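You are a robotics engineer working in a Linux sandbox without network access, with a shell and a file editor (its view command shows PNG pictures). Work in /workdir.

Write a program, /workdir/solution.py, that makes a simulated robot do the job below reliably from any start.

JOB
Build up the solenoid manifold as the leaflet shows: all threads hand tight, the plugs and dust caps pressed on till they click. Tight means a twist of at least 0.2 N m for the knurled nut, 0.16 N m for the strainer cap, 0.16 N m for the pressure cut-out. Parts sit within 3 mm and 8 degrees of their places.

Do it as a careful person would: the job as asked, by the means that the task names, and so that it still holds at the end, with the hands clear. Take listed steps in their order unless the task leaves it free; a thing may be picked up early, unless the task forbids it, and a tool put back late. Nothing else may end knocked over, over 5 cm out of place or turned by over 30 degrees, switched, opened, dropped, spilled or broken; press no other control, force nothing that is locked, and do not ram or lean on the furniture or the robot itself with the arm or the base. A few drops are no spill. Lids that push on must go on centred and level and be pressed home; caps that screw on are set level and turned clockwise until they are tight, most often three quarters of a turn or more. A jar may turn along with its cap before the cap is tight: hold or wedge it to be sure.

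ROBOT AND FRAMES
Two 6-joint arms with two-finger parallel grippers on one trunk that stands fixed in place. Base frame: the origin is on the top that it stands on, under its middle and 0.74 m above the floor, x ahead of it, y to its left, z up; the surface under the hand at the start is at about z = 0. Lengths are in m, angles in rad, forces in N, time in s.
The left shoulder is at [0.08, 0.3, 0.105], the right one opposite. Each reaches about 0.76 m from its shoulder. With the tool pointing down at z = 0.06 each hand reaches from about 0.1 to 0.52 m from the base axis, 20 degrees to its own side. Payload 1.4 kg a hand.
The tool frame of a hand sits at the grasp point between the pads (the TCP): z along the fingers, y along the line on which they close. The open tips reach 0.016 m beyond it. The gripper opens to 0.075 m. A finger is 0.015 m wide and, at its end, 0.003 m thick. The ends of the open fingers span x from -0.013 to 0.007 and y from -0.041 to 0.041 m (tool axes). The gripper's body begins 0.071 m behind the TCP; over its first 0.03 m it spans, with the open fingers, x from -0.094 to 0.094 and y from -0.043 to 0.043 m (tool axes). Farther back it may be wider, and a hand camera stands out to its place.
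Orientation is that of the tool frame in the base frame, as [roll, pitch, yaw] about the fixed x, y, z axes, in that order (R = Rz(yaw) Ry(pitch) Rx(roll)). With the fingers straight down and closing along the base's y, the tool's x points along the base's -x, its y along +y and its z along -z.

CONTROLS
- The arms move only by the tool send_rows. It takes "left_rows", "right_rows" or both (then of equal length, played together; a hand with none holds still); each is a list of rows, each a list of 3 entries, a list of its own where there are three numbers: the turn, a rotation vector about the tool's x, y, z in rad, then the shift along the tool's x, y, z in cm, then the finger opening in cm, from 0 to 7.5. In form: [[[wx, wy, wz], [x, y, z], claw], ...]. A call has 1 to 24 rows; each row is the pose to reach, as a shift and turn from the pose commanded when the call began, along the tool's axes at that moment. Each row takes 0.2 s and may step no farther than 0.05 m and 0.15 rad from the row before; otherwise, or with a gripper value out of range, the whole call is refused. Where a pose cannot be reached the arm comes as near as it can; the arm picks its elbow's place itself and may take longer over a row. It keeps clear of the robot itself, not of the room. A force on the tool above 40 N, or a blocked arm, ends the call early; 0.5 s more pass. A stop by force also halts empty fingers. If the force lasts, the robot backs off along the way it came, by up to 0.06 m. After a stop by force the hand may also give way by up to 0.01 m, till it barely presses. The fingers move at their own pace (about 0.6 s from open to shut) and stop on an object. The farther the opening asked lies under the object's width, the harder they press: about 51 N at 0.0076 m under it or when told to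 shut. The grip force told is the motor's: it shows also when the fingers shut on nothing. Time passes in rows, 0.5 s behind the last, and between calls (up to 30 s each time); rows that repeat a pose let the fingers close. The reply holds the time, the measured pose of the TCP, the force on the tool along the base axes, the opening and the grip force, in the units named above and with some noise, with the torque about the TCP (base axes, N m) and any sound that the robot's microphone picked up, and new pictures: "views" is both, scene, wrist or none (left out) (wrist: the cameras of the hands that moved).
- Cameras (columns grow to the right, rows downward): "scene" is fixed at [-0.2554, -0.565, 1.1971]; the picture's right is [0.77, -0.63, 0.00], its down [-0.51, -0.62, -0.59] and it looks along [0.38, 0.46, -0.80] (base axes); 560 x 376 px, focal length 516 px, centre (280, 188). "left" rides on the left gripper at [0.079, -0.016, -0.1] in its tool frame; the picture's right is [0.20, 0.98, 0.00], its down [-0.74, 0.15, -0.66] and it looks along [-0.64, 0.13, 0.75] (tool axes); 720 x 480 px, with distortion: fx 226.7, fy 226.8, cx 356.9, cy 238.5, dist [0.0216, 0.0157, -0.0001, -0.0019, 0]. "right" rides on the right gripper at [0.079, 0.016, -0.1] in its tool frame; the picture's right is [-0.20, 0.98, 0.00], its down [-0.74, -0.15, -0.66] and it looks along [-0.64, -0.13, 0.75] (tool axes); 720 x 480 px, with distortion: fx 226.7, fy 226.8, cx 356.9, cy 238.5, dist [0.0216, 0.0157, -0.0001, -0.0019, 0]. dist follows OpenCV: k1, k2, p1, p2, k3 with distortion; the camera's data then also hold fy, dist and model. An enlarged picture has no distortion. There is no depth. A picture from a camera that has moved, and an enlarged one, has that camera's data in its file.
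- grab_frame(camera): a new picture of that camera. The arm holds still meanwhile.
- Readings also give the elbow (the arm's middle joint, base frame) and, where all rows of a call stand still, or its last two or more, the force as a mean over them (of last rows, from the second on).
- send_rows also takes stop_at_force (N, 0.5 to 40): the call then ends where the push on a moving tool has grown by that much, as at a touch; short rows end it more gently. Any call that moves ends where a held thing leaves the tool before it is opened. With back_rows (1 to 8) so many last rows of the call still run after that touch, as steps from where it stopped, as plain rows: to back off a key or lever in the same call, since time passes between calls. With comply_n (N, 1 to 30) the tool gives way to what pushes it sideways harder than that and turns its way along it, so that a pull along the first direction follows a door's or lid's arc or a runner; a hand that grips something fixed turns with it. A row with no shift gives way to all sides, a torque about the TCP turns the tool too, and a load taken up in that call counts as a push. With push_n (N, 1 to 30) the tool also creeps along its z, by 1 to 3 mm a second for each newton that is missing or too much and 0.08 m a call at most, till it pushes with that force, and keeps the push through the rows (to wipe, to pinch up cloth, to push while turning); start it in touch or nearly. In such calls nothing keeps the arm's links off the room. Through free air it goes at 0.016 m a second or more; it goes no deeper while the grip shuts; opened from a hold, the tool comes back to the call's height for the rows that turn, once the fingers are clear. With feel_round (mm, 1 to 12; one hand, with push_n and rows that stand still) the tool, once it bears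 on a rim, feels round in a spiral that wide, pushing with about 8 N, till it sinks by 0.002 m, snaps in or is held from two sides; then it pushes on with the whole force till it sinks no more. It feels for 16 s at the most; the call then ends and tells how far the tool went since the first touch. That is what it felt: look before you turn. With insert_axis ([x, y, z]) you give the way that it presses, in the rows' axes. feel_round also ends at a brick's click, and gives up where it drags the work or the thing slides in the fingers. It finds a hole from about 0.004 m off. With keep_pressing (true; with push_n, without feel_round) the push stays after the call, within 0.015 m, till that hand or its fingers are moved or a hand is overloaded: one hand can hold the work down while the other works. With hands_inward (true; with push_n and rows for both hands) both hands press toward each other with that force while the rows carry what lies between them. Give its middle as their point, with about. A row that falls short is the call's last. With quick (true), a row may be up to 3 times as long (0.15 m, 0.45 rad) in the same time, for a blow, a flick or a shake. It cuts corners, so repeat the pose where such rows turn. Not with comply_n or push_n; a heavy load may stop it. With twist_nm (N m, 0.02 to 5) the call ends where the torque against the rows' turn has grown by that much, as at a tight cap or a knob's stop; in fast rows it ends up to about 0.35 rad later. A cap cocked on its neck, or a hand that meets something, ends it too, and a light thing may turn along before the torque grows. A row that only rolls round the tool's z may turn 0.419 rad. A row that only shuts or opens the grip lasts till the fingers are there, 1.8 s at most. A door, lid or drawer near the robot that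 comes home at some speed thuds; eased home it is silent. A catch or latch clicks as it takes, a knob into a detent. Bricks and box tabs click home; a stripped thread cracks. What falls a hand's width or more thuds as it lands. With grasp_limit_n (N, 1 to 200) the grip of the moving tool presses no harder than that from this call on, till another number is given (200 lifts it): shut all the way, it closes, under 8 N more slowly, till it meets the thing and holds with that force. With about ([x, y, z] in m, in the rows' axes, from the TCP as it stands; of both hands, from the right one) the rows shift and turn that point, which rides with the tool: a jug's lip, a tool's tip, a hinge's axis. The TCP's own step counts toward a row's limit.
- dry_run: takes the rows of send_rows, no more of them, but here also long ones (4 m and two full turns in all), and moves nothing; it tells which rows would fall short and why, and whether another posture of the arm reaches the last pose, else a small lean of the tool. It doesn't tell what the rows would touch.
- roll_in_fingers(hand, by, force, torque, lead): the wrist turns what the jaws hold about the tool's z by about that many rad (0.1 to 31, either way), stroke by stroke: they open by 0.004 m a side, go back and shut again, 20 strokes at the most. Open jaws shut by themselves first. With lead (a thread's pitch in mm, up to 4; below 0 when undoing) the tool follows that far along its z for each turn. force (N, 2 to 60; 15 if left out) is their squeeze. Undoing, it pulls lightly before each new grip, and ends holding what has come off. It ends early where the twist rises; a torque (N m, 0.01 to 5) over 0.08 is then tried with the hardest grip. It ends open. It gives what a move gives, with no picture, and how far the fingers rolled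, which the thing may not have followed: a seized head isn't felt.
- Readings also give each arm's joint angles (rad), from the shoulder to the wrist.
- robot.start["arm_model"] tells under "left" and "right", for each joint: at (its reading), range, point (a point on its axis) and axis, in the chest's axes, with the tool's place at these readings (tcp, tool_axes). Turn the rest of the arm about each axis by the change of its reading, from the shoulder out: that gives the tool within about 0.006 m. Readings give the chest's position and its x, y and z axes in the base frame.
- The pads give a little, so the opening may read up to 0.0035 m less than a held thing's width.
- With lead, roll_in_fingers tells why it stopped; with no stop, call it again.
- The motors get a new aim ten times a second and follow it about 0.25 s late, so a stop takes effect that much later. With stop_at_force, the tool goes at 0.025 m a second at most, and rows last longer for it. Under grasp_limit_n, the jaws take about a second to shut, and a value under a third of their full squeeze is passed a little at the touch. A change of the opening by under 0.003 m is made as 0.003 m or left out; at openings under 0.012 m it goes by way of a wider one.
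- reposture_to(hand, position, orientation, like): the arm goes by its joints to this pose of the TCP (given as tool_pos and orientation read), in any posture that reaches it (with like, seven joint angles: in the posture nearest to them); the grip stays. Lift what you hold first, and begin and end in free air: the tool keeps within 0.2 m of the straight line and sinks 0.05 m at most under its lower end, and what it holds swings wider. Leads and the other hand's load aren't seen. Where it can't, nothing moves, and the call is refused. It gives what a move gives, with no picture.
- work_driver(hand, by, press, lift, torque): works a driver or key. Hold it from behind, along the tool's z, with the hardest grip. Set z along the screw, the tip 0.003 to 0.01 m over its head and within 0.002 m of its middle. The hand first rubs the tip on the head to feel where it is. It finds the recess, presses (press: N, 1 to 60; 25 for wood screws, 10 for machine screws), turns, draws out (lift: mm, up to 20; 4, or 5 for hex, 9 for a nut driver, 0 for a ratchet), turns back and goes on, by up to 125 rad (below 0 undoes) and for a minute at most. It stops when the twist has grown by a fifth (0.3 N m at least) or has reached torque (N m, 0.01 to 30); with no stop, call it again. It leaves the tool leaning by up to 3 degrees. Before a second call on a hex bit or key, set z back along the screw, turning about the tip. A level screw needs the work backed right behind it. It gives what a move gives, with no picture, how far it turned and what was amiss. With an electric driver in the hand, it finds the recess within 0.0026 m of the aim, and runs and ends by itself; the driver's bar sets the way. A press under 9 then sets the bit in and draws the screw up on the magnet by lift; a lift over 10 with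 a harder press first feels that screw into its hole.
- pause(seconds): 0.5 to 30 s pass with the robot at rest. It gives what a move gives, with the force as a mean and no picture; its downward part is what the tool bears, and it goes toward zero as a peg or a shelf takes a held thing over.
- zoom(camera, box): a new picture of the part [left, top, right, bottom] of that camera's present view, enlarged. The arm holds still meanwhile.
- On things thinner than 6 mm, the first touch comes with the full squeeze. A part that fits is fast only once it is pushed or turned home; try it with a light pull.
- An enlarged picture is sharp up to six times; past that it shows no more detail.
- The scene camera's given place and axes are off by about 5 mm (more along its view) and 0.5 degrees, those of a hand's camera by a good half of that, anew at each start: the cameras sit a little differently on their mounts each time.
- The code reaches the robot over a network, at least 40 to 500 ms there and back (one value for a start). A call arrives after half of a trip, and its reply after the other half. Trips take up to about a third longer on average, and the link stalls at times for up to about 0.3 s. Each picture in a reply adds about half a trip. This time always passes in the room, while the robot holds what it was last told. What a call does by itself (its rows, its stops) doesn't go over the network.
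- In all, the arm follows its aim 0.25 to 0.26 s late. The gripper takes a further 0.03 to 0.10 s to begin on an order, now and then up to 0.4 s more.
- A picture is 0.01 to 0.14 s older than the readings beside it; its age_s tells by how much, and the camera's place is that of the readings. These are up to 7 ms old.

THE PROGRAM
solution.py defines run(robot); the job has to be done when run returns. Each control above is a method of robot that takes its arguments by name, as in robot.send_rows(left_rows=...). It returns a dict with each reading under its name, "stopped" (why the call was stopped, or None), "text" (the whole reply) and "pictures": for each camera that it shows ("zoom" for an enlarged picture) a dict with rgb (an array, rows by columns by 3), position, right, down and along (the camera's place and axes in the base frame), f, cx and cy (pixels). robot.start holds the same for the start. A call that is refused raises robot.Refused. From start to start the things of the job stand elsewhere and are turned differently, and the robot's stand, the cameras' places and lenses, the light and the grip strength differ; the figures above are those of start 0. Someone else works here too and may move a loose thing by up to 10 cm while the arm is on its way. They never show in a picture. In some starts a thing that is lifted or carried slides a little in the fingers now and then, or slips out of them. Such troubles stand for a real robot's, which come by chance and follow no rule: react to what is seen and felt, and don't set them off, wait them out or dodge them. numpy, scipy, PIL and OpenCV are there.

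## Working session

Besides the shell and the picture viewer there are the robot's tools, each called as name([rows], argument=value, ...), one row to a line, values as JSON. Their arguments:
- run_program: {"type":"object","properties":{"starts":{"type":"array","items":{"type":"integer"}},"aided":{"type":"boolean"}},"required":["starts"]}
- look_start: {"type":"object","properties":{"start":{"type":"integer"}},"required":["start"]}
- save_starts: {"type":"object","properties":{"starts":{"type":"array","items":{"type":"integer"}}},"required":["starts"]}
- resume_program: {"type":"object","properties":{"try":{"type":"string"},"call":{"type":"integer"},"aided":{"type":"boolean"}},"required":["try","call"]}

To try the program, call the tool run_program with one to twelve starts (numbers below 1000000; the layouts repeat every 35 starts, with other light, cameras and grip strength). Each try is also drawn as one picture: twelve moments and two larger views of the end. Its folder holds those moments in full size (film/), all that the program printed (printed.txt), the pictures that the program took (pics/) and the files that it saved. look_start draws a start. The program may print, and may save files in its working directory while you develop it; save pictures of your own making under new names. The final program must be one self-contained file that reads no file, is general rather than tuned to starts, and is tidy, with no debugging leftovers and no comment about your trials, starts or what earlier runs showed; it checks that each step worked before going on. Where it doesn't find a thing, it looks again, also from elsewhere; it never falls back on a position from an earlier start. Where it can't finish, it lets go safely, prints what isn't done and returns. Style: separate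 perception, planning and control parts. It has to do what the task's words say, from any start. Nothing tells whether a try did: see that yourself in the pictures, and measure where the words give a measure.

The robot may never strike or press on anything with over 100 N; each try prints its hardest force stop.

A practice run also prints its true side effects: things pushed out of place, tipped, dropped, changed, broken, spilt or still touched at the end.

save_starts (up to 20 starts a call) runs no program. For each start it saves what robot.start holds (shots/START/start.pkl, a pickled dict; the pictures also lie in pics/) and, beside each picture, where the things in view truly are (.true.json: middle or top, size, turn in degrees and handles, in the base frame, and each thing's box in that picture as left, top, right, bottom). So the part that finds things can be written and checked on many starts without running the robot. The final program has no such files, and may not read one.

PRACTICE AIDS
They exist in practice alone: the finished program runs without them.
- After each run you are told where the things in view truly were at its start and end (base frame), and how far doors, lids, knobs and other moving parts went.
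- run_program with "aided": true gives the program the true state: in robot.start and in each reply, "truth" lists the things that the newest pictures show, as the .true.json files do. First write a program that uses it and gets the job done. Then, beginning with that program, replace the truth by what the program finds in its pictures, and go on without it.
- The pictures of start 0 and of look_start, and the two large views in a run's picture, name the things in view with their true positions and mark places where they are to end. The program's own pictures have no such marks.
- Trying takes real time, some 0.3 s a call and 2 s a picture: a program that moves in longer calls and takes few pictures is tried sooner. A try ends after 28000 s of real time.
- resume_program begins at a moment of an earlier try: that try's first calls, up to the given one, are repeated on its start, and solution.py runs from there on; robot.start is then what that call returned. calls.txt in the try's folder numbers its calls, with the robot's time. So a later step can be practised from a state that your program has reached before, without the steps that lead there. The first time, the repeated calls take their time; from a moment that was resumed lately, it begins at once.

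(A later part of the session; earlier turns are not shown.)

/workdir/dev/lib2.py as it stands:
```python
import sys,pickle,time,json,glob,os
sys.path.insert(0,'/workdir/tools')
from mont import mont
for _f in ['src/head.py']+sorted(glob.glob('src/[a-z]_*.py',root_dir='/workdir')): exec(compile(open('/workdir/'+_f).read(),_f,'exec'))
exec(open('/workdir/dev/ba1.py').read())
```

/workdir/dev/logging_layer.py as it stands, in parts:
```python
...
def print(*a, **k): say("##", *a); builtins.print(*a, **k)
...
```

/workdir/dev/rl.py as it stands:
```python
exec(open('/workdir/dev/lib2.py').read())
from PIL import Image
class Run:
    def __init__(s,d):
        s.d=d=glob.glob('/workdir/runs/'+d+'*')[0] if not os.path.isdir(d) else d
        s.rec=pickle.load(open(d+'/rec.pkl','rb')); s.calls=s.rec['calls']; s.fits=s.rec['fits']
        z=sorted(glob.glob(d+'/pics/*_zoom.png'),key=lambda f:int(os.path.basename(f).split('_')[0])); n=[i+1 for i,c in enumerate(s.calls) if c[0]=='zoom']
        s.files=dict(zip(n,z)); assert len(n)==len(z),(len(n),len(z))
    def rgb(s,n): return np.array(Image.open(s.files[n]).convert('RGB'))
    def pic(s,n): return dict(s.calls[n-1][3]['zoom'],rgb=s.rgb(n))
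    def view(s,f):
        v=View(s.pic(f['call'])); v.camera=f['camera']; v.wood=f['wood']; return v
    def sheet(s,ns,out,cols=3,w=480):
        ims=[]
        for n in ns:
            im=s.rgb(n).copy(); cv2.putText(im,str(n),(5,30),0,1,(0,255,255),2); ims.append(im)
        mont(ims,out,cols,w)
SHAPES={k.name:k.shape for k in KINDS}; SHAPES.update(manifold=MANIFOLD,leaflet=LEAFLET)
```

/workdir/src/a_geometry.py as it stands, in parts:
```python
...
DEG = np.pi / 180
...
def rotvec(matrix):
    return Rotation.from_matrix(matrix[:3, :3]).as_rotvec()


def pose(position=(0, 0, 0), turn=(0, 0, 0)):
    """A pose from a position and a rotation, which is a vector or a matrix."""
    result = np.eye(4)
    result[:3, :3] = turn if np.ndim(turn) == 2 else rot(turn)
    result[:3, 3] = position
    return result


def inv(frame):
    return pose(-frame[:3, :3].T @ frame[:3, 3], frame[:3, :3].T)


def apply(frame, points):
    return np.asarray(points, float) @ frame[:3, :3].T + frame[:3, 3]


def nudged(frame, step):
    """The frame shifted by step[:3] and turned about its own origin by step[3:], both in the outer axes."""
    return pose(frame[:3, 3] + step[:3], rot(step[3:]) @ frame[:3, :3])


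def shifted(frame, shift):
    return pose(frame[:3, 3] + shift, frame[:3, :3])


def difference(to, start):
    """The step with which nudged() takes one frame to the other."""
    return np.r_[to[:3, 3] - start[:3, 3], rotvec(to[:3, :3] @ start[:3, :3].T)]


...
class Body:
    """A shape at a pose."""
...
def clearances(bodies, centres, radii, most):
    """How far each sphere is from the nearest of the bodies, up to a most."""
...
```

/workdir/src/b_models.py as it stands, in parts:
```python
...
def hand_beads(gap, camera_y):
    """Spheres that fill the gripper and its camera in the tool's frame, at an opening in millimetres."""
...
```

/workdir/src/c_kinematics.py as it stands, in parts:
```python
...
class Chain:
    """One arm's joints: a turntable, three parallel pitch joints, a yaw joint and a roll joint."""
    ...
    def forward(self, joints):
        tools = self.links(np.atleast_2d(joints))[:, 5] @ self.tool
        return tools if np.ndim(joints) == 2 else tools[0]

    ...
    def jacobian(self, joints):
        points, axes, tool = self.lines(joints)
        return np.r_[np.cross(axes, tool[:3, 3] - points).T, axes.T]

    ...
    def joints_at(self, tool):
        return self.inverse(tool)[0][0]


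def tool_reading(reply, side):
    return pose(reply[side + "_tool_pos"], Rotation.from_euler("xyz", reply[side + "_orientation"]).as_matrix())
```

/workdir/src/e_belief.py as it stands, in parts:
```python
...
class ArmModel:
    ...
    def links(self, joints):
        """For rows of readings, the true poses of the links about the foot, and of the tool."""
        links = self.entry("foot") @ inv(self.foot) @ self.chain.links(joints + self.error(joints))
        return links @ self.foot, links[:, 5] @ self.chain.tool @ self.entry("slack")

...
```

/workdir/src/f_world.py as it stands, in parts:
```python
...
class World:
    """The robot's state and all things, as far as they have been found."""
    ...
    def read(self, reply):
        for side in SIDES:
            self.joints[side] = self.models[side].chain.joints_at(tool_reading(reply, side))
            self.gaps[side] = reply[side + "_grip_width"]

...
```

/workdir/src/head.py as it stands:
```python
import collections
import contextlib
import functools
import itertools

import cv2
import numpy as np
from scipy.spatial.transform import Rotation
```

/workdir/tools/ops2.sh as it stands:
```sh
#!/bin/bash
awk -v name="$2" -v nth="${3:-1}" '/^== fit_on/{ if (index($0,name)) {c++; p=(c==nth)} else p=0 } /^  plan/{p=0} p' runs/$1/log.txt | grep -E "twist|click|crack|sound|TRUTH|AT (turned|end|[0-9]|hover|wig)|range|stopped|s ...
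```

View /tmp/a.png

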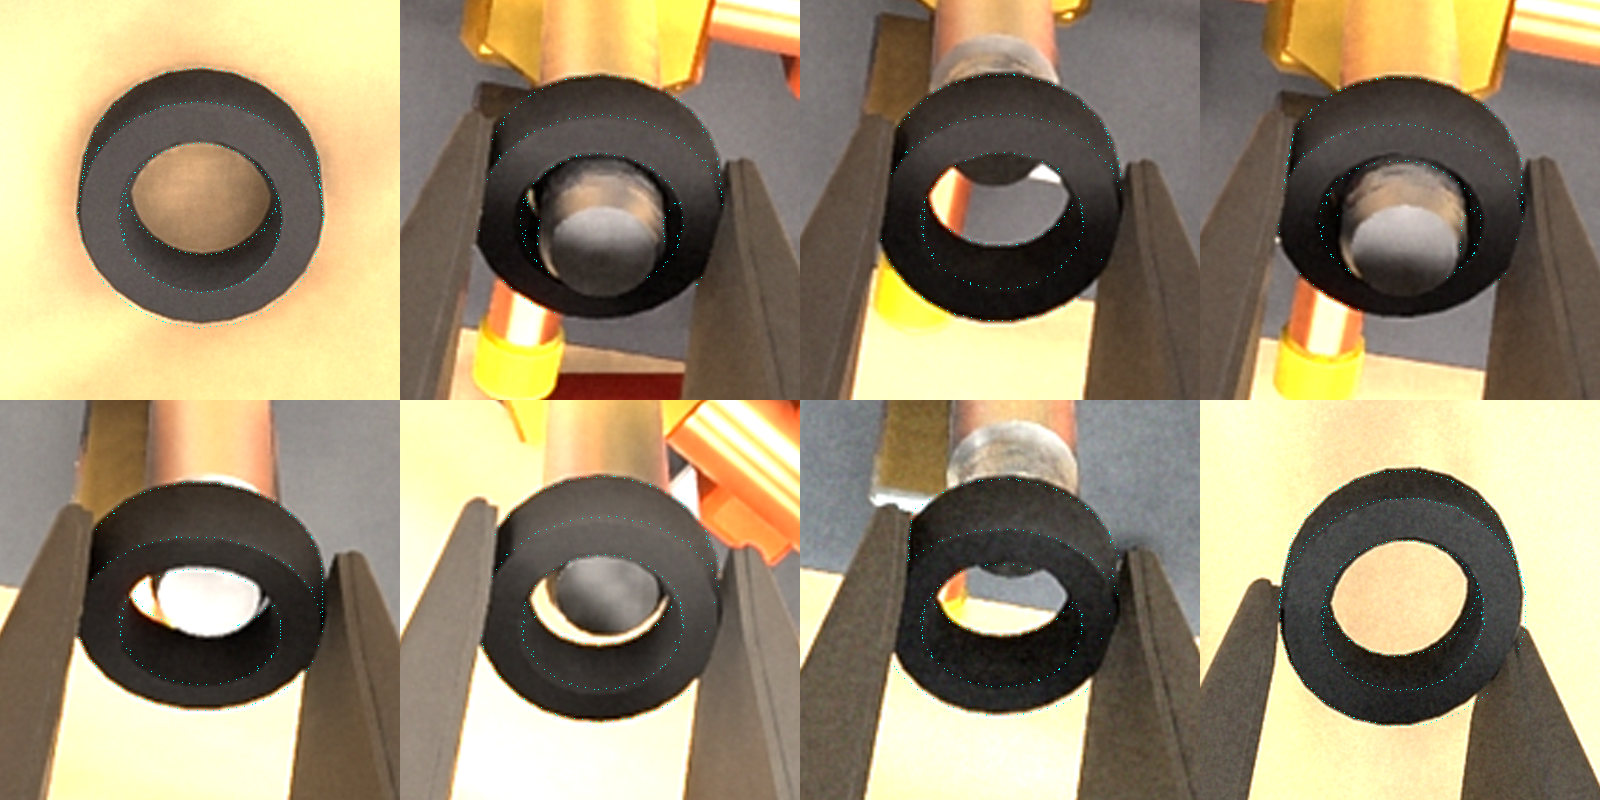

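```bash
cd /workdir; sed -i 's/ < 0.85)$/ < 0.85) \& (colour[1] != DARK)/' src/d_vision.py; grep -n "folded =" src/d_vision.py; for f in runs/01[345]*/log.txt; do awk -v f=$f '/^== pick seal/{p=1} p&&/grasp_limit/{print f, $0; getline; print "    ", $0; p=0}' $f | sed -E 's/F \[.*T \[[^]]*\]//' | cut -c6-150; done; W=110 tools/ops2.sh 015_start0 "seal ring" 1;  W=110 tools/ops2.sh 015_start0 "red coil" 1; W=110 tools/ops2.sh 015_start0 "mesh strainer" 1; grep -h -B1 wiggled runs/015*/log.txt | grep wiggled | cut -c1-80
```

```text
119:        folded = ((normal[1] * normal[2]).sum(1) < 0.85) & (colour[1] != DARK)
015_start0/log.txt [387 708s] send l 2 {'grasp_limit_n': 200} gap 22.4 g 1.4   
[388 709s] send l 5  gap 22.4 g 1.8   
015_start0/log.txt [414 753s] send l 2 {'grasp_limit_n': 200} gap 22.4 g 2.4   
[415 755s] send l 5  gap 22.2 g 1.9   
015_start0/log.txt [442 803s] send l 2 {'grasp_limit_n': 200} gap 20.6 g 4.7   
[443 804s] send l 5  gap 20.6 g 5.3   
015_start1/log.txt [316 591s] send l 2 {'grasp_limit_n': 200} gap 21.6 g 5.1  stopped in row 2 (left hand): the held thing left the tool; the com
## trouble stopped in row 2 (left hand): the held thing left the tool; the commanded pose i
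015_start1/log.txt [327 614s] send l 2 {'grasp_limit_n': 200} gap 22.1 g 3.4   
[328 615s] send l 5  gap 22.1 g 3.1   
015_start1/log.txt [357 662s] send l 2 {'grasp_limit_n': 200} gap 22.1 g 2.4   
[358 664s] send l 5  gap 22.1 g 2.1   
015_start5/log.txt [254 424s] send l 2 {'grasp_limit_n': 200} gap 20.8 g 4.4   
[255 426s] send l 5  gap 20.8 g 4.1   
015_start5/log.txt [287 475s] send l 2 {'grasp_limit_n': 200} gap 22.4 g 2.5   
[288 476s] send l 5  gap 22.4 g 3.1   
015_start5/log.txt [301 504s] send l 2 {'grasp_limit_n': 200} gap 21.3 g 5.0  stopped in row 1 (left hand): the held thing left the tool; the com
## trouble stopped in row 1 (left hand): the held thing left the tool; the commanded pose i
015_start5/log.txt [314 522s] send l 2 {'grasp_limit_n': 200} gap 20.5 g 4.0   
[315 524s] send l 5  gap 20.5 g 4.2   
    TRUTH seal ring [0.339, 0.24, 0.114] 130.0 4 [0.109, 0.119]
    AT hover [ -0.2   0.1 108.3]  [ 0. -0.] F [-0.1 -0.7  0.3]
    AT 100.5 [ 0.1 -1.  98.6]  [0.1 0.3] F [ 1.3 -0.3  0.5]
    TRUTH seal ring [0.338, 0.239, 0.102] 131.0 4 [0.096, 0.107]
    AT 92.5 [ 0.1 -0.7 93.3]  [-0.1  0.1] F [-0.1  0.4  1.1]
    TRUTH seal ring [0.338, 0.238, 0.096] 131.0 4 [0.091, 0.102]
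    AT 84.5 [ 0.2 -1.2 84.1]  [-0.2 -0.1] F [-0.7 -0.3  1.4]
    AT 64.5 [ 0.3 -0.8 65.1]  [-0.2 -0.1] F [0.1 0.2 1. ]
    AT 49 [-0.1 -0.3 55.5]  [-0.2 -0.2] F [ 1.1 -0.4  6.3]
    AT wiggled [ 0.5 -0.6 55.5]  [-0.  -0.1] F [ 2.  -0.8  5.3]
    AT end [ 0.1 -1.3 55.9]  [-0. -0.] F [-1.1 -0.9  0.9]
    TRUTH seal ring [0.337, 0.239, 0.052] 131.0 0 [0.048, 0.056]
## seated seal ring [-71.5  -1.9  53.1]
    TRUTH valve coil [0.306, 0.098, 0.131] -96.0 0 [0.111, 0.152]
    AT hover [  0.1  -0.  109.6]  [ 0.1 -0.3] F [ 1.   0.2 -1.1]
    AT 100.5 [ -0.3  -1.1 100.1]  [0.  0.2] F [ 1.8 -1.8 -0.5]
    TRUTH valve coil [0.305, 0.098, 0.12] -96.0 1 [0.099, 0.14]
    AT 92.5 [-0.3 -1.1 92.4]  [0.  0.2] F [ 2.4 -1.2 -0.9]
    TRUTH valve coil [0.305, 0.098, 0.112] -96.0 1 [0.092, 0.133]
    AT 84.5 [ 0.  -0.3 85. ]  [-0. -0.] F [ 0.1 -0.9 -0.9]
    AT 64.5 [-0.1 -0.1 66.4]  [-0.1 -0.1] F [ 0.3 -0.9  0. ]
    AT 56 [-0.3 -0.4 57.4]  [-0.3 -0.3] F [ 0.8 -1.3 -0.2]
    AT end [-0.5 -0.4 57.5]  [-0.1 -0.3] F [-0.2  0.8 -0.4]
    TRUTH valve coil [0.305, 0.098, 0.076] -97.0 0 [0.056, 0.096]
## seated red coil [71.9  0.1 56. ]
    TRUTH mesh strainer [0.346, 0.314, 0.117] 151.0 0 [0.093, 0.141]
    AT hover [ 0.2  0.6 90. ]  [ 0.1 -0. ] F [-1.7  0.  -0.7]
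    AT 81 [-0.3  0.  82.2]  [0.1 0.1] F [ 0.5 -0.1  0.8]
    TRUTH mesh strainer [0.347, 0.314, 0.107] 151.0 0 [0.083, 0.131]
    AT 73 [-0.5 -0.4 71.4]  [0.2 0.1] F [2.3 0.  0.5]
    TRUTH mesh strainer [0.346, 0.314, 0.096] 151.0 1 [0.072, 0.12]
    AT 65 [-0.6 -0.3 64.6]  [0.2 0. ] F [0.6 0.4 0.9]
    AT 58 [-0.5 -0.5 57.6]  [0.3 0. ] F [0.9 0.6 1.2]
    AT end [-0.5 -0.3 56.9]  [ 0.3 -0.1] F [0.4 0.1 0.6]
    TRUTH mesh strainer [0.346, 0.314, 0.076] 157.0 0 [0.052, 0.1]
## seated mesh strainer [-148.    -0.4   52.8]
    AT wiggled [ 0.5 -0.6 55.5] tilt [-0.  -0.1] F [ 2.  -0.8  5.3]
    AT wiggled [-0.1 -2.9 54.7] tilt [-0.2  0.7] F [1.6 0.2 5.7]
    AT wiggled [-0.4 -0.2 93.1] tilt [0.2 0.3] F [-0.9  0.3 -0.1]
    AT wiggled [ 0.  -2.1 65.8] tilt [-0.4  0.5] F [ 0.3 -0.4  0.2]
    AT wiggled [ 0.2 -2.  56.1] tilt [-0.5  0.1] F [ 0.9 -0.5  4.2]
    AT wiggled [ 0.3  0.4 83.3] tilt [0.1 0. ] F [0.7 0.5 0.6]
    AT wiggled [-0.3  0.1 67.3] tilt [0.2 0.2] F [ 0.1  0.9 -1.3]
    AT wiggled [-0.1 -0.2 49.6] tilt [-0.1  0.1] F [-0.8  0.4 -0.1]
    AT wiggled [-0.4  0.5 93.4] tilt [0.2 0. ] F [ 0.3 -0.1 -0.7]
    AT wiggled [-1.5  1.4 65.4] tilt [ 0.5 -0.2] F [ 0.4  0.6 -0.6]
    AT wiggled [-1.1  1.2 50.8] tilt [ 0.4 -0.2] F [0.3 0.7 0.8]
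    AT wiggled [-0.7 -1.  72.6] tilt [ 0.1 -0.7] F [-2.5  0.6  4.9]
    AT wiggled [ 0.2 -0.4 66.5] tilt [ 0.  -0.1] F [0.7 0.4 0.8]
    AT wiggled [ 0.2 -0.6 50.1] tilt [ 0.  -0.3] F [-0.9  1.   0.7]
    AT wiggled [-0.6 -0.4 85.6] tilt [ 0.2 -0.4] F [-0.1  0.4 -2.8]
    AT wiggled [-0.8  0.4 65.2] tilt [ 0.3 -0.5] F [-0.4  0.6 -1. ]
    AT wiggled [-0.4 -0.1 57. ] tilt [ 0.4 -0.4] F [-0.7 -0.3 -1.4]
    AT wiggled [ 0.8  0.2 65.5] tilt [ 0.  -0.5] F [-0.9 -0.2 -1.6]
```

```bash
cd /workdir; cat > /tmp/k.py <<'P'
exec(open('/workdir/dev/rl.py').read())
rows=[]
for name in ('015_start0','015_start1','015_start5'):
    R=Run(name); st=R.rec['start']; w=World(st)
    for i,(n,kw,r,p) in enumerate(R.calls):
        if n!='send_rows': continue
        s='left' if 'left_rows' in kw else 'right'; m=w.models[s]; q=m.chain.joints_at(tool_reading(r,s))
        L=m.chain.links(q[None])[0]; links=L@m.foot; tool=L[5]@m.chain.tool
        out=[]
        for fr,sp in ((tool,hand_beads(round(r[s+'_grip_width']/MM),m.camera_y)),(links[4],LIMB_BEADS[4]),(links[3],LIMB_BEADS[3])):
            c=apply(fr,sp[:,:3]); 
            for link,(a,b,rad) in ((0,((0,0,0),(0,0,100),48)),(1,LIMBS[1][0])):
                loc=apply(inv(links[link]),c)/MM; out.append((np.linalg.norm(loc-np.clip(loc,a,b),axis=1)-rad-sp[:,3]/MM).min())
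            out.append(clearances([Body(MAST,np.eye(4))],c,sp[:,3],0.3).min()/MM)
        rows.append((name[-1],i+1,'out of reach' in r['text'],q.round(2),np.round(out)))
for k in range(9):
    print('col',k); 
    for r in sorted(rows,key=lambda r:r[4][k])[:2]: print('  ',*r)
for r in rows:
    if r[2]: print(*r)
print(m.chain.limits)
P
python3 /tmp/k.py; sed -n '/^\[24[0-5] /p;/^\[53[0-3] /p' runs/015_start5/log.txt | cut -c1-260
```

```text
col 0
   5 530 False [-0.33 -0.58  2.8   0.96  0.9   1.68] [  2.   1. 197.  27.  15. 247.  79.  61. 300.]
   5 535 False [-0.34 -0.57  2.83  0.89  0.9   1.66] [  4.   9. 198.  26.  13. 248.  71.  54. 295.]
col 1
   5 528 False [-0.33 -0.62  2.73  1.03  0.9   1.69] [  9.  -2. 197.  35.  24. 252.  93.  75. 300.]
   5 530 False [-0.33 -0.58  2.8   0.96  0.9   1.68] [  2.   1. 197.  27.  15. 247.  79.  61. 300.]
col 2
   1 597 False [ 1.4  -0.02  2.46 -0.23  1.8   0.31] [193. 189.  -3. 203. 180.  72. 164. 123.  87.]
   1 596 False [ 1.4  -0.03  2.45 -0.2   1.8   0.3 ] [191. 187.  -2. 203. 180.  74. 165. 124.  88.]
col 3
   5 531 False [-0.33 -0.51  2.87  0.79  0.91  1.68] [  6.  16. 200.  26.  14. 249.  63.  46. 289.]
   5 532 False [-0.34 -0.51  2.87  0.79  0.9   1.68] [  6.  16. 201.  26.  14. 249.  63.  46. 289.]
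col 4
   5 535 False [-0.34 -0.57  2.83  0.89  0.9   1.66] [  4.   9. 198.  26.  13. 248.  71.  54. 295.]
   5 531 False [-0.33 -0.51  2.87  0.79  0.91  1.68] [  6.  16. 200.  26.  14. 249.  63.  46. 289.]
col 5
   1 587 False [ 1.85 -0.2   2.71  0.4   2.18 -1.8 ] [ 92.  94.  -1.  98.  86.  36. 104.  79.  19.]
   1 588 False [ 1.85 -0.2   2.71  0.4   2.17 -1.8 ] [ 92.  93.  -1.  98.  85.  36. 104.  79.  20.]
col 6
   5 531 False [-0.33 -0.51  2.87  0.79  0.91  1.68] [  6.  16. 200.  26.  14. 249.  63.  46. 289.]
   5 532 False [-0.34 -0.51  2.87  0.79  0.9   1.68] [  6.  16. 201.  26.  14. 249.  63.  46. 289.]
col 7
   5 531 False [-0.33 -0.51  2.87  0.79  0.91  1.68] [  6.  16. 200.  26.  14. 249.  63.  46. 289.]
   5 532 False [-0.34 -0.51  2.87  0.79  0.9   1.68] [  6.  16. 201.  26.  14. 249.  63.  46. 289.]
col 8
   1 587 False [ 1.85 -0.2   2.71  0.4   2.18 -1.8 ] [ 92.  94.  -1.  98.  86.  36. 104.  79.  19.]
   1 588 False [ 1.85 -0.2   2.71  0.4   2.17 -1.8 ] [ 92.  93.  -1.  98.  85.  36. 104.  79.  20.]
5 245 True [ 1.18 -0.57  2.66  0.36  1.65  0.07] [ 38.  31.  74. 114. 102. 121. 113.  89. 150.]
5 533 True [-0.34 -0.5   2.87  0.79  0.9   1.66] [  7.  16. 201.  26.  14. 249.  63.  46. 290.]
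[[-2.5831  3.0194]
 [-1.5359  2.0595]
 [ 0.0349  3.0543]
 [-1.5359  1.5359]
 [ 0.0349  3.1067]
 [-2.0595  2.0595]]
[240 402s] send l 7  gap 43.2 g 0.0 F [0.9, -0.2, -0.1] T [-0.07, -0.02, -0.02]  
[241 404s] send l 6  gap 43.2 g 0.1 F [1.2, -1.3, 0.7] T [-0.04, 0.02, -0.1]  
[243 407s] send l 4  gap 43.2 g 0.1 F [1.2, -1.2, 0.7] T [0.02, 0.06, -0.03]  
[245 408s] send l 4  gap 43.2 g 0.0 F [0.2, 1.2, 0.9] T [0.03, 0.06, 0.0]  left hand out of reach, approached as far as the arm can: row 2 (row 2: the arm would meet the robot's body; short by 0.009 m and 0.0 rad)
[530 915s] send l 4  gap 56.7 g 0.1 F [-0.6, -0.8, 0.7] T [-0.06, 0.04, 0.01]  
[531 917s] send l 5  gap 56.7 g 0.2 F [-0.5, -0.5, 1.9] T [-0.05, 0.06, 0.0]  
[532 918s] send l 3  gap 56.7 g 0.1 F [3.2, -0.1, 3.0] T [0.03, -0.1, 0.02]  
[533 919s] send l 3  gap 56.7 g 0.3 F [3.6, 1.2, 3.4] T [0.05, -0.13, 0.03]  left hand out of reach, approached as far as the arm can: row 1 (row 1: the arm would meet the robot's body; short by 0.003 m and 0.017 rad)
```

```bash
cd /workdir; cat > /tmp/k.py <<'P'
exec(open('/workdir/dev/rl.py').read())
rows=[]
for name in ('015_start0','015_start1','015_start5'):
    R=Run(name); st=R.rec['start']; w=World(st)
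    for i,(n,kw,r,p) in enumerate(R.calls):
        if n!='send_rows': continue
        s='left' if 'left_rows' in kw else 'right'; m=w.models[s]; q=m.chain.joints_at(tool_reading(r,s))
        tool=m.chain.forward(q); sp=hand_beads(round(r[s+'_grip_width']/MM),m.camera_y); c=apply(tool,sp[:,:3])
        d=clearances([Body(FOOT_PLATE,m.foot)],c,sp[:,3],0.3); e=clearances([Body(PEDESTAL,m.foot)],c,sp[:,3],0.3)
        rows.append((name[-1],i+1,'out of reach' in r['text'],q.round(2),round(d.min()/MM),(sp[d.argmin()]/MM).round(),round(e.min()/MM),(sp[e.argmin()]/MM).round(),(c[e.argmin()]/MM).round()))
for k in (4,6):
  for r in sorted(rows,key=lambda r:r[k])[:14]: print('  ',*r)
  print()
P
python3 /tmp/k.py
```

```text
   5 531 False [-0.33 -0.51  2.87  0.79  0.91  1.68] 24 [-92.  36. -62.  10.] 8 [ -92.   36. -100.   10.] [122. 315.  51.]
   5 532 False [-0.34 -0.51  2.87  0.79  0.9   1.68] 24 [-92.  36. -62.  10.] 8 [ -92.   36. -100.   10.] [122. 315.  50.]
   5 533 True [-0.34 -0.5   2.87  0.79  0.9   1.66] 24 [-92.  36. -62.  10.] 8 [ -92.   36. -100.   10.] [122. 316.  50.]
   5 534 False [-0.34 -0.5   2.87  0.79  0.9   1.66] 24 [-92.  36. -62.  10.] 8 [ -92.   36. -100.   10.] [122. 316.  50.]
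   5 40 False [ 1.24 -0.23  2.45  0.91  1.5  -0.56] 30 [  6. -21.  14.   1.] 24 [  85.  -16. -114.   20.] [133. 245. 131.]
   5 38 False [ 1.24 -0.24  2.43  0.93  1.51 -0.55] 31 [  6. -21.  14.   1.] 23 [  85.  -16. -114.   20.] [132. 246. 136.]
   5 41 False [ 1.24 -0.23  2.45  0.91  1.5  -0.56] 31 [  6. -21.  14.   1.] 24 [  85.  -16. -114.   20.] [133. 245. 131.]
   5 535 False [-0.34 -0.57  2.83  0.89  0.9   1.66] 31 [-92.  36. -62.  10.] 6 [ -92.   36. -100.   10.] [120. 315.  64.]
   5 39 False [ 1.24 -0.22  2.44  0.91  1.51 -0.55] 32 [  6. -21.  14.   1.] 25 [  85.  -16. -114.   20.] [132. 243. 132.]
   5 42 False [ 1.24 -0.24  2.45  0.91  1.5  -0.55] 34 [  6. -12.  14.   1.] 24 [  85.  -16. -114.   20.] [132. 246. 131.]
   1 659 False [ 0.64 -0.14  2.68  0.54  0.91  1.74] 35 [-64.  43. -50.  12.] 82 [ -92.   36. -100.   10.] [166. 211.  45.]
   1 660 False [ 0.64 -0.14  2.68  0.54  0.91  1.73] 35 [-64.  43. -50.  12.] 82 [ -92.   36. -100.   10.] [166. 211.  44.]
   1 661 False [ 0.64 -0.14  2.68  0.54  0.91  1.74] 35 [-64.  43. -50.  12.] 82 [ -92.   36. -100.   10.] [166. 211.  44.]
   1 185 False [ 1.59 -0.23  2.73  0.42  2.35 -1.9 ] 37 [-92. -36. -62.  10.] 84 [ -92.  -36. -100.   10.] [ 81. 161.  50.]

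   5 530 False [-0.33 -0.58  2.8   0.96  0.9   1.68] 39 [-92.  36. -62.  10.] 4 [ -92.   36. -100.   10.] [118. 313.  74.]
   5 535 False [-0.34 -0.57  2.83  0.89  0.9   1.66] 31 [-92.  36. -62.  10.] 6 [ -92.   36. -100.   10.] [120. 315.  64.]
   5 531 False [-0.33 -0.51  2.87  0.79  0.91  1.68] 24 [-92.  36. -62.  10.] 8 [ -92.   36. -100.   10.] [122. 315.  51.]
   5 532 False [-0.34 -0.51  2.87  0.79  0.9   1.68] 24 [-92.  36. -62.  10.] 8 [ -92.   36. -100.   10.] [122. 315.  50.]
   5 533 True [-0.34 -0.5   2.87  0.79  0.9   1.66] 24 [-92.  36. -62.  10.] 8 [ -92.   36. -100.   10.] [122. 316.  50.]
   5 534 False [-0.34 -0.5   2.87  0.79  0.9   1.66] 24 [-92.  36. -62.  10.] 8 [ -92.   36. -100.   10.] [122. 316.  50.]
   5 528 False [-0.33 -0.62  2.73  1.03  0.9   1.69] 58 [-92.  36. -62.  10.] 10 [ -92.   36. -100.   10.] [125. 315.  92.]
   5 411 False [ 0.35 -0.48  2.47  0.74  1.62  0.07] 104 [  83.  -16. -108.   20.] 16 [  85.  -16. -114.   20.] [127. 251. 127.]
   5 413 False [ 0.35 -0.48  2.47  0.74  1.62  0.07] 104 [  83.  -16. -108.   20.] 16 [  85.  -16. -114.   20.] [127. 251. 127.]
   5 414 False [ 0.35 -0.49  2.4   0.82  1.62  0.07] 122 [  83.  -16. -108.   20.] 17 [  85.  -16. -114.   20.] [128. 251. 145.]
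   0 719 False [ 1.4  -0.15  2.38  0.9   1.55 -0.02] 55 [ 6. 23. 14.  1.] 18 [  85.  -16. -114.   20.] [ 60. 215. 136.]
   0 720 False [ 1.41 -0.14  2.38  0.89  1.55 -0.02] 56 [ 6. 15. 14.  1.] 18 [  85.  -16. -114.   20.] [ 59. 215. 135.]
   0 475 False [ 0.29 -0.29  2.44  1.    1.57  0.35] 80 [ 6. 29. 14.  1.] 20 [  85.  -16. -114.   20.] [105. 224. 149.]
   0 718 False [ 1.4  -0.16  2.35  0.93  1.55 -0.02] 57 [ 6. 23. 14.  1.] 20 [  85.  -16. -114.   20.] [ 60. 215. 144.]
```

```bash
cd /workdir; cat > solution.py <<'P'
import numpy as np
def run(robot):
    def show(tag, r):
        extra=[l for l in r["text"].split("\n") if l.strip() and not l.lstrip().startswith(("left_","right_","chest","left joints","right joints"))]
        t=[(x["foot_top_z"],x["tilt"]) for x in (r.get("truth") or []) if x["name"]=="dust cap"]
        print(tag, r.get("left_tool_pos"), r.get("left_orientation"), r.get("left_grip_width"), r.get("left_finger_force"), r.get("left_contact_force"), r.get("left_mean force"), extra, r.get("heard"), t)
    still=[[[0,0,0],[0,0,0],0]]
    down=lambda d,n:[[[0,0,0],[0,0,d*min(k,n)/n],0] for k in range(1,n+3)]
    r=robot.send_rows(left_rows=still*2,grasp_limit_n=200); show("hard",r)
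    r=robot.send_rows(left_rows=down(2.6,8)); show(26,r)
    r=robot.send_rows(left_rows=down(1.6,5)); show(42,r)
    r=robot.send_rows(left_rows=down(1.6,5)); show(58,r)
    r=robot.send_rows(left_rows=down(0.8,3)); show(66,r)
    r=robot.send_rows(left_rows=down(-7.0,10)); show(-4,r)
    r=robot.send_rows(left_rows=[[[0,0,0],[0,0,0],3]]*3); show("open",r)
    r=robot.send_rows(left_rows=[[[0,0,0],[0,0,-1.0*k],3] for k in range(1,4)]); show("up",r)
    show("z",robot.zoom(camera="left",box=[240,160,480,320]))
P
```

```text
(no output)
```

resume_program(try="015_start0", call=88, aided=true)

```text
start 0: the program ran to its end; ended at 159 s after 9 calls; force stops 0; side effects: none; picture: runs/019_start0/film.png
truly, at the start (base frame, m): seal ring middle [0.221, 0.168, 0.004], turned 94.0 degrees; valve coil middle [0.174, 0.244, 0.02], turned -83.0 degrees; seal ring middle [0.328, 0.429, 0.004], turned 26.0 degrees; valve coil middle [0.252, 0.263, 0.02], turned 174.0 degrees; seal ring middle [0.377, 0.496, 0.004], turned 117.0 degrees; valve coil middle [0.451, 0.272, 0.02], turned -176.0 degrees; mesh strainer middle [0.502, 0.408, 0.024], turned 157.0 degrees; knurled nut middle [0.087, 0.135, 0.008], turned 127.0 degrees; coil plug middle [0.244, 0.093, 0.013], turned -1.0 degrees; knurled nut middle [0.145, 0.039, 0.008], turned -115.0 degrees; coil plug middle [0.357, 0.045, 0.021], turned 24.0 degrees; knurled nut middle [0.457, 0.031, 0.008], turned 108.0 degrees; coil plug middle [0.181, -0.092, 0.013], turned 8.0 degrees; strainer cap middle [0.275, 0.642, 0.014], turned -152.0 degrees; pressure cut-out middle [0.227, -0.3, 0.013], turned -18.0 degrees; dust cap middle [0.458, 0.095, 0.008], turned -158.0 degrees
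truly, at the end (base frame, m): seal ring middle [0.221, 0.168, 0.004], turned 94.0 degrees; valve coil middle [0.174, 0.244, 0.02], turned -83.0 degrees; seal ring middle [0.328, 0.429, 0.004], turned 26.0 degrees; valve coil middle [0.252, 0.263, 0.02], turned 174.0 degrees; seal ring middle [0.377, 0.496, 0.004], turned 117.0 degrees; valve coil middle [0.451, 0.272, 0.02], turned -176.0 degrees; mesh strainer middle [0.346, 0.314, 0.076], turned 157.0 degrees; knurled nut middle [0.087, 0.135, 0.008], turned 127.0 degrees; coil plug middle [0.244, 0.093, 0.013], turned -1.0 degrees; knurled nut middle [0.145, 0.039, 0.008], turned -115.0 degrees; coil plug middle [0.357, 0.045, 0.021], turned 24.0 degrees; knurled nut middle [0.457, 0.031, 0.008], turned 108.0 degrees; coil plug middle [0.181, -0.092, 0.013], turned 8.0 degrees; strainer cap middle [0.275, 0.642, 0.014], turned -152.0 degrees; pressure cut-out middle [0.227, -0.3, 0.013], turned -18.0 degrees; dust cap middle [0.408, 0.307, 0.064], turned -54.0 degrees
hard [0.4084, 0.3074, 0.0787] [3.14, -0.01, -3.047] 0.021 50.1 [1.9, 0.5, 3.3] [0.46, 0.18, 3.31] ['clock: 143.9'] None [([0.057, 0.073], 0)]
26 [0.4082, 0.3073, 0.076] [-3.141, 0.014, -3.047] 0.021 51.2 [4.0, -0.6, 16.1] [4.59, 0.55, 16.21] ['clock: 146.6', 'heard: snap'] snap [([0.056, 0.072], 1)]
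42 [0.4079, 0.308, 0.0754] [-3.14, 0.043, -3.046] 0.0208 50.6 [-0.3, -1.5, 20.2] [-0.09, -0.03, 20.95] ['clock: 148.7'] None [([0.056, 0.072], 1)]
58 [0.4064, 0.3075, 0.0732] [-3.138, 0.045, -3.047] 0.021 50.9 [0.6, 1.0, 28.5] [0.52, 0.18, 28.32] ['clock: 150.8'] None [([0.056, 0.072], 1)]
66 [0.4059, 0.3082, 0.0695] [-3.14, 0.044, -3.045] 0.021 50.1 [-0.1, -0.6, 31.1] [0.12, 0.06, 30.84] ['clock: 152.5'] None [([0.056, 0.072], 1)]
-4 [0.4079, 0.3077, 0.0778] [3.139, -0.014, -3.046] 0.0208 50.1 [-3.2, -0.7, -1.4] [-6.82, -0.16, -3.72] ['clock: 155.7'] None [([0.056, 0.072], 1)]
open [0.4079, 0.308, 0.0778] [3.141, -0.014, -3.046] 0.0298 0.2 [-3.5, 0.1, -0.5] [-1.81, -0.38, -1.13] ['clock: 157.2'] None [([0.056, 0.072], 0)]
up [0.4092, 0.3076, 0.1058] [3.142, -0.012, -3.048] 0.0298 0.0 [-6.5, -0.4, -2.8] None ['clock: 158.6'] None [([0.056, 0.072], 0)]
z None None None None None None ['3.02 times; it has an f, cx and cy of its own'] None [([0.056, 0.072], 0)]
```

```bash
cd /workdir; cat > /tmp/t.py <<'P'
np.set_printoptions(precision=3, suppress=True, linewidth=200)
def run(robot):
    st = robot.start
    import pickle
    s0 = pickle.load(open('/workdir/shots/0/start.pkl','rb'))
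    chain = Chain(s0["arm_model"]["left"], np.array(s0["chest position"]))
    S = dict(r=st)
    def q(): return chain.joints_at(tool_reading(S["r"], "left"))
    def raw(rows, gap, **o):
        S["r"] = robot.send_rows(left_rows=[[rotvec(s).tolist(), (100*s[:3,3]).tolist(), gap] for s in rows], **o)
        if S["r"]["stopped"] or "reach" in S["r"]["text"]: print("!!", S["r"]["text"][:50], S["r"]["stopped"])
    def send(cmds, gap, **o):
        raw(inv(chain.forward(S["c"])) @ chain.forward(np.array(cmds)), gap, **o); S["c"] = cmds[-1]
    def go(tool, gap, n=8):
        a = chain.forward(S["c"]); d = difference(tool, a)
        send([chain.joints_at(nudged(a, d*min(k/n,1))) for k in range(1,n+3)], gap)
    def show(tag, ref):
        r = S["r"]; d = difference(tool_reading(r,"left"), ref)
        print(tag, (d[:3]*1000).round(1), (d[3:]/DEG).round(1), "F", r.get("left_mean force"), "T", r["left_torque"], "dq", ((S["c"]-q())*1000).round(), r.get("heard"))
    t0 = tool_reading(st, "left")
    raw([np.eye(4)]*2, 3); raw([pose((0,0,-0.01*k)) for k in (1,2,3,4,4,4)], 3); S["c"] = q()
    top = shifted(t0, 0.0125*Z)
    go(shifted(top, 0.01*Z), 0)
    for roll in (0, 1.5):
        ref = top @ pose(turn=roll*Z)
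        go(shifted(ref, 0.01*Z), 0, 14)
        for k in range(2):
            e = difference(shifted(ref, 0.01*Z), tool_reading(S["r"],"left")); go(nudged(chain.forward(S["c"]), e), 0, 2)
        go(shifted(chain.forward(S["c"]), -0.013*Z), 0, 4); show("touch", ref)
        c0 = S["c"].copy(); ref = tool_reading(S["r"], "left")
        J = chain.jacobian(q()); w = np.r_[-Z, np.cross(ref[:3,2]*TIP, -Z)]
        lead = J.T @ w / np.array([80,80,80,10,10,10])
        last = 0
        for F in (10, 20, 30, 0):
            send([c0 + lead*f for f in [*np.linspace(last, F, 7)[1:], F, F]], 0); last = F; show("aware %d" % F, ref)
        for d in (0.02, 0):
            go(shifted(chain.forward(c0), -d*Z), 0); show("plain %d" % (d*1000), ref)
P
cat src/head.py src/a_geometry.py src/c_kinematics.py > solution.py; echo "TIP=0.016" >> solution.py; cat /tmp/t.py >> solution.py; python3 -m py_compile solution.py
```

```text
(no output)
```

resume_program(try="015_start0", call=88, aided=true)

```text
start 0: the program ran to its end; ended at 196 s after 23 calls; force stops 0; side effects: none; picture: runs/020_start0/film.png
truly, at the start (base frame, m): seal ring middle [0.221, 0.168, 0.004], turned 94.0 degrees; valve coil middle [0.174, 0.244, 0.02], turned -83.0 degrees; seal ring middle [0.328, 0.429, 0.004], turned 26.0 degrees; valve coil middle [0.252, 0.263, 0.02], turned 174.0 degrees; seal ring middle [0.377, 0.496, 0.004], turned 117.0 degrees; valve coil middle [0.451, 0.272, 0.02], turned -176.0 degrees; mesh strainer middle [0.502, 0.408, 0.024], turned 157.0 degrees; knurled nut middle [0.087, 0.135, 0.008], turned 127.0 degrees; coil plug middle [0.244, 0.093, 0.013], turned -1.0 degrees; knurled nut middle [0.145, 0.039, 0.008], turned -115.0 degrees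; coil plug middle [0.357, 0.045, 0.021], turned 24.0 degrees; knurled nut middle [0.457, 0.031, 0.008], turned 108.0 degrees; coil plug middle [0.181, -0.092, 0.013], turned 8.0 degrees; strainer cap middle [0.275, 0.642, 0.014], turned -152.0 degrees; pressure cut-out middle [0.227, -0.3, 0.013], turned -18.0 degrees; dust cap middle [0.458, 0.095, 0.008], turned -158.0 degrees
truly, at the end (base frame, m): seal ring middle [0.221, 0.168, 0.004], turned 94.0 degrees; valve coil middle [0.174, 0.244, 0.02], turned -83.0 degrees; seal ring middle [0.328, 0.429, 0.004], turned 26.0 degrees; valve coil middle [0.252, 0.263, 0.02], turned 174.0 degrees; seal ring middle [0.377, 0.496, 0.004], turned 117.0 degrees; valve coil middle [0.451, 0.272, 0.02], turned -176.0 degrees; mesh strainer middle [0.346, 0.314, 0.076], turned 157.0 degrees; knurled nut middle [0.087, 0.135, 0.008], turned 127.0 degrees; coil plug middle [0.244, 0.093, 0.013], turned -1.0 degrees; knurled nut middle [0.145, 0.039, 0.008], turned -115.0 degrees; coil plug middle [0.357, 0.045, 0.021], turned 24.0 degrees; knurled nut middle [0.457, 0.031, 0.008], turned 108.0 degrees; coil plug middle [0.181, -0.092, 0.013], turned 8.0 degrees; strainer cap middle [0.275, 0.642, 0.014], turned -152.0 degrees; pressure cut-out middle [0.227, -0.3, 0.013], turned -18.0 degrees; dust cap middle [0.408, 0.307, 0.064], turned -56.0 degrees
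touch [ 0.2 -0.4 -2.1] [-0.   0.1 -0.1] F [3.18, 0.6, 3.16] T [-0.03, -0.04, 0.0] dq [ -0. -10.  28. -22.   0.   5.] None
aware 10 [ 0.2  0.4 -2.1] [ 0.  -0.1  0.2] F [4.45, 0.11, 12.19] T [-0.01, 0.08, 0.01] dq [  1.  32.  45. -59.   3.   3.] snap
aware 20 [ 0.4  1.5 -3.4] [0.1 0.  0.3] F [1.03, 0.28, 19.51] T [-0.04, -0.03, 0.0] dq [   3.   70.   70. -104.    4.    3.] None
aware 30 [ 0.1  0.8 -4.5] [ 0.1 -0.   0.2] F [-1.27, -0.05, 26.88] T [-0.05, 0.0, 0.04] dq [   1.  113.   88. -145.    6.    2.] None
aware 0 [-0.3  0.2 -1.4] [ 0.  -0.3  0.3] F [-0.89, 0.14, -0.42] T [-0.02, 0.07, 0.0] dq [  1.  -4.  15. -10.  -0.   1.] None
plain 20 [-0.3  0.  -2.2] [ 0.1 -1.7  0.3] F [3.01, 0.54, 10.12] T [0.01, 0.04, 0.01] dq [ -0.  28.  48. -51.  -1.  -0.] None
plain 0 [0.  0.2 0. ] [ 0.  -0.4  0.3] F [-4.15, 0.17, -1.58] T [-0.01, -0.06, -0.01] dq [  1.  -3.  19. -13.  -0.   1.] None
touch [ 0.7  0.8 -0.4] [-0.1 -0.4 -0.4] F [2.24, 0.1, 1.79] T [0.04, -0.03, 0.0] dq [  3.  -3.  23. -17.  -5.   3.] None
aware 10 [-1.2 -2.1 -4.2] [-0.5  0.6 -0.1] F [-1.27, 0.35, 7.58] T [-0.01, 0.03, -0.01] dq [  2.  32.  45. -25. -38.   2.] None
aware 20 [-1.4 -2.4 -5.3] [-0.5  0.8  0.1] F [-0.36, 0.98, 16.72] T [-0.04, -0.03, -0.04] dq [  1.  69.  75. -37. -79.  -0.] None
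aware 30 [-3.3 -2.1 -9.5] [-0.6  1.4 -0. ] F [-0.3, 0.45, 25.41] T [0.03, -0.06, 0.01] dq [   3.  106.   94.  -45. -119.    2.] None
aware 0 [-1.4 -0.9 -2.7] [0.  0.4 0.1] F [-2.5, 0.21, -1.63] T [0.03, -0.03, 0.01] dq [  1.  -6.  16. -14.  -5.  -2.] None
plain 20 [ 0.  -0.1 -3.8] [ 0.2 -1.3  0.1] F [3.36, -1.56, 11.47] T [-0.01, 0.07, 0.02] dq [  1.  27.  48. -51. -11.  -2.] None
plain 0 [-0.7 -0.4 -2.6] [0.3 0.1 0.1] F [-2.51, 0.0, -1.4] T [0.03, 0.0, -0.03] dq [ -0.  -3.  11.  -7. -11.  -2.] None
```

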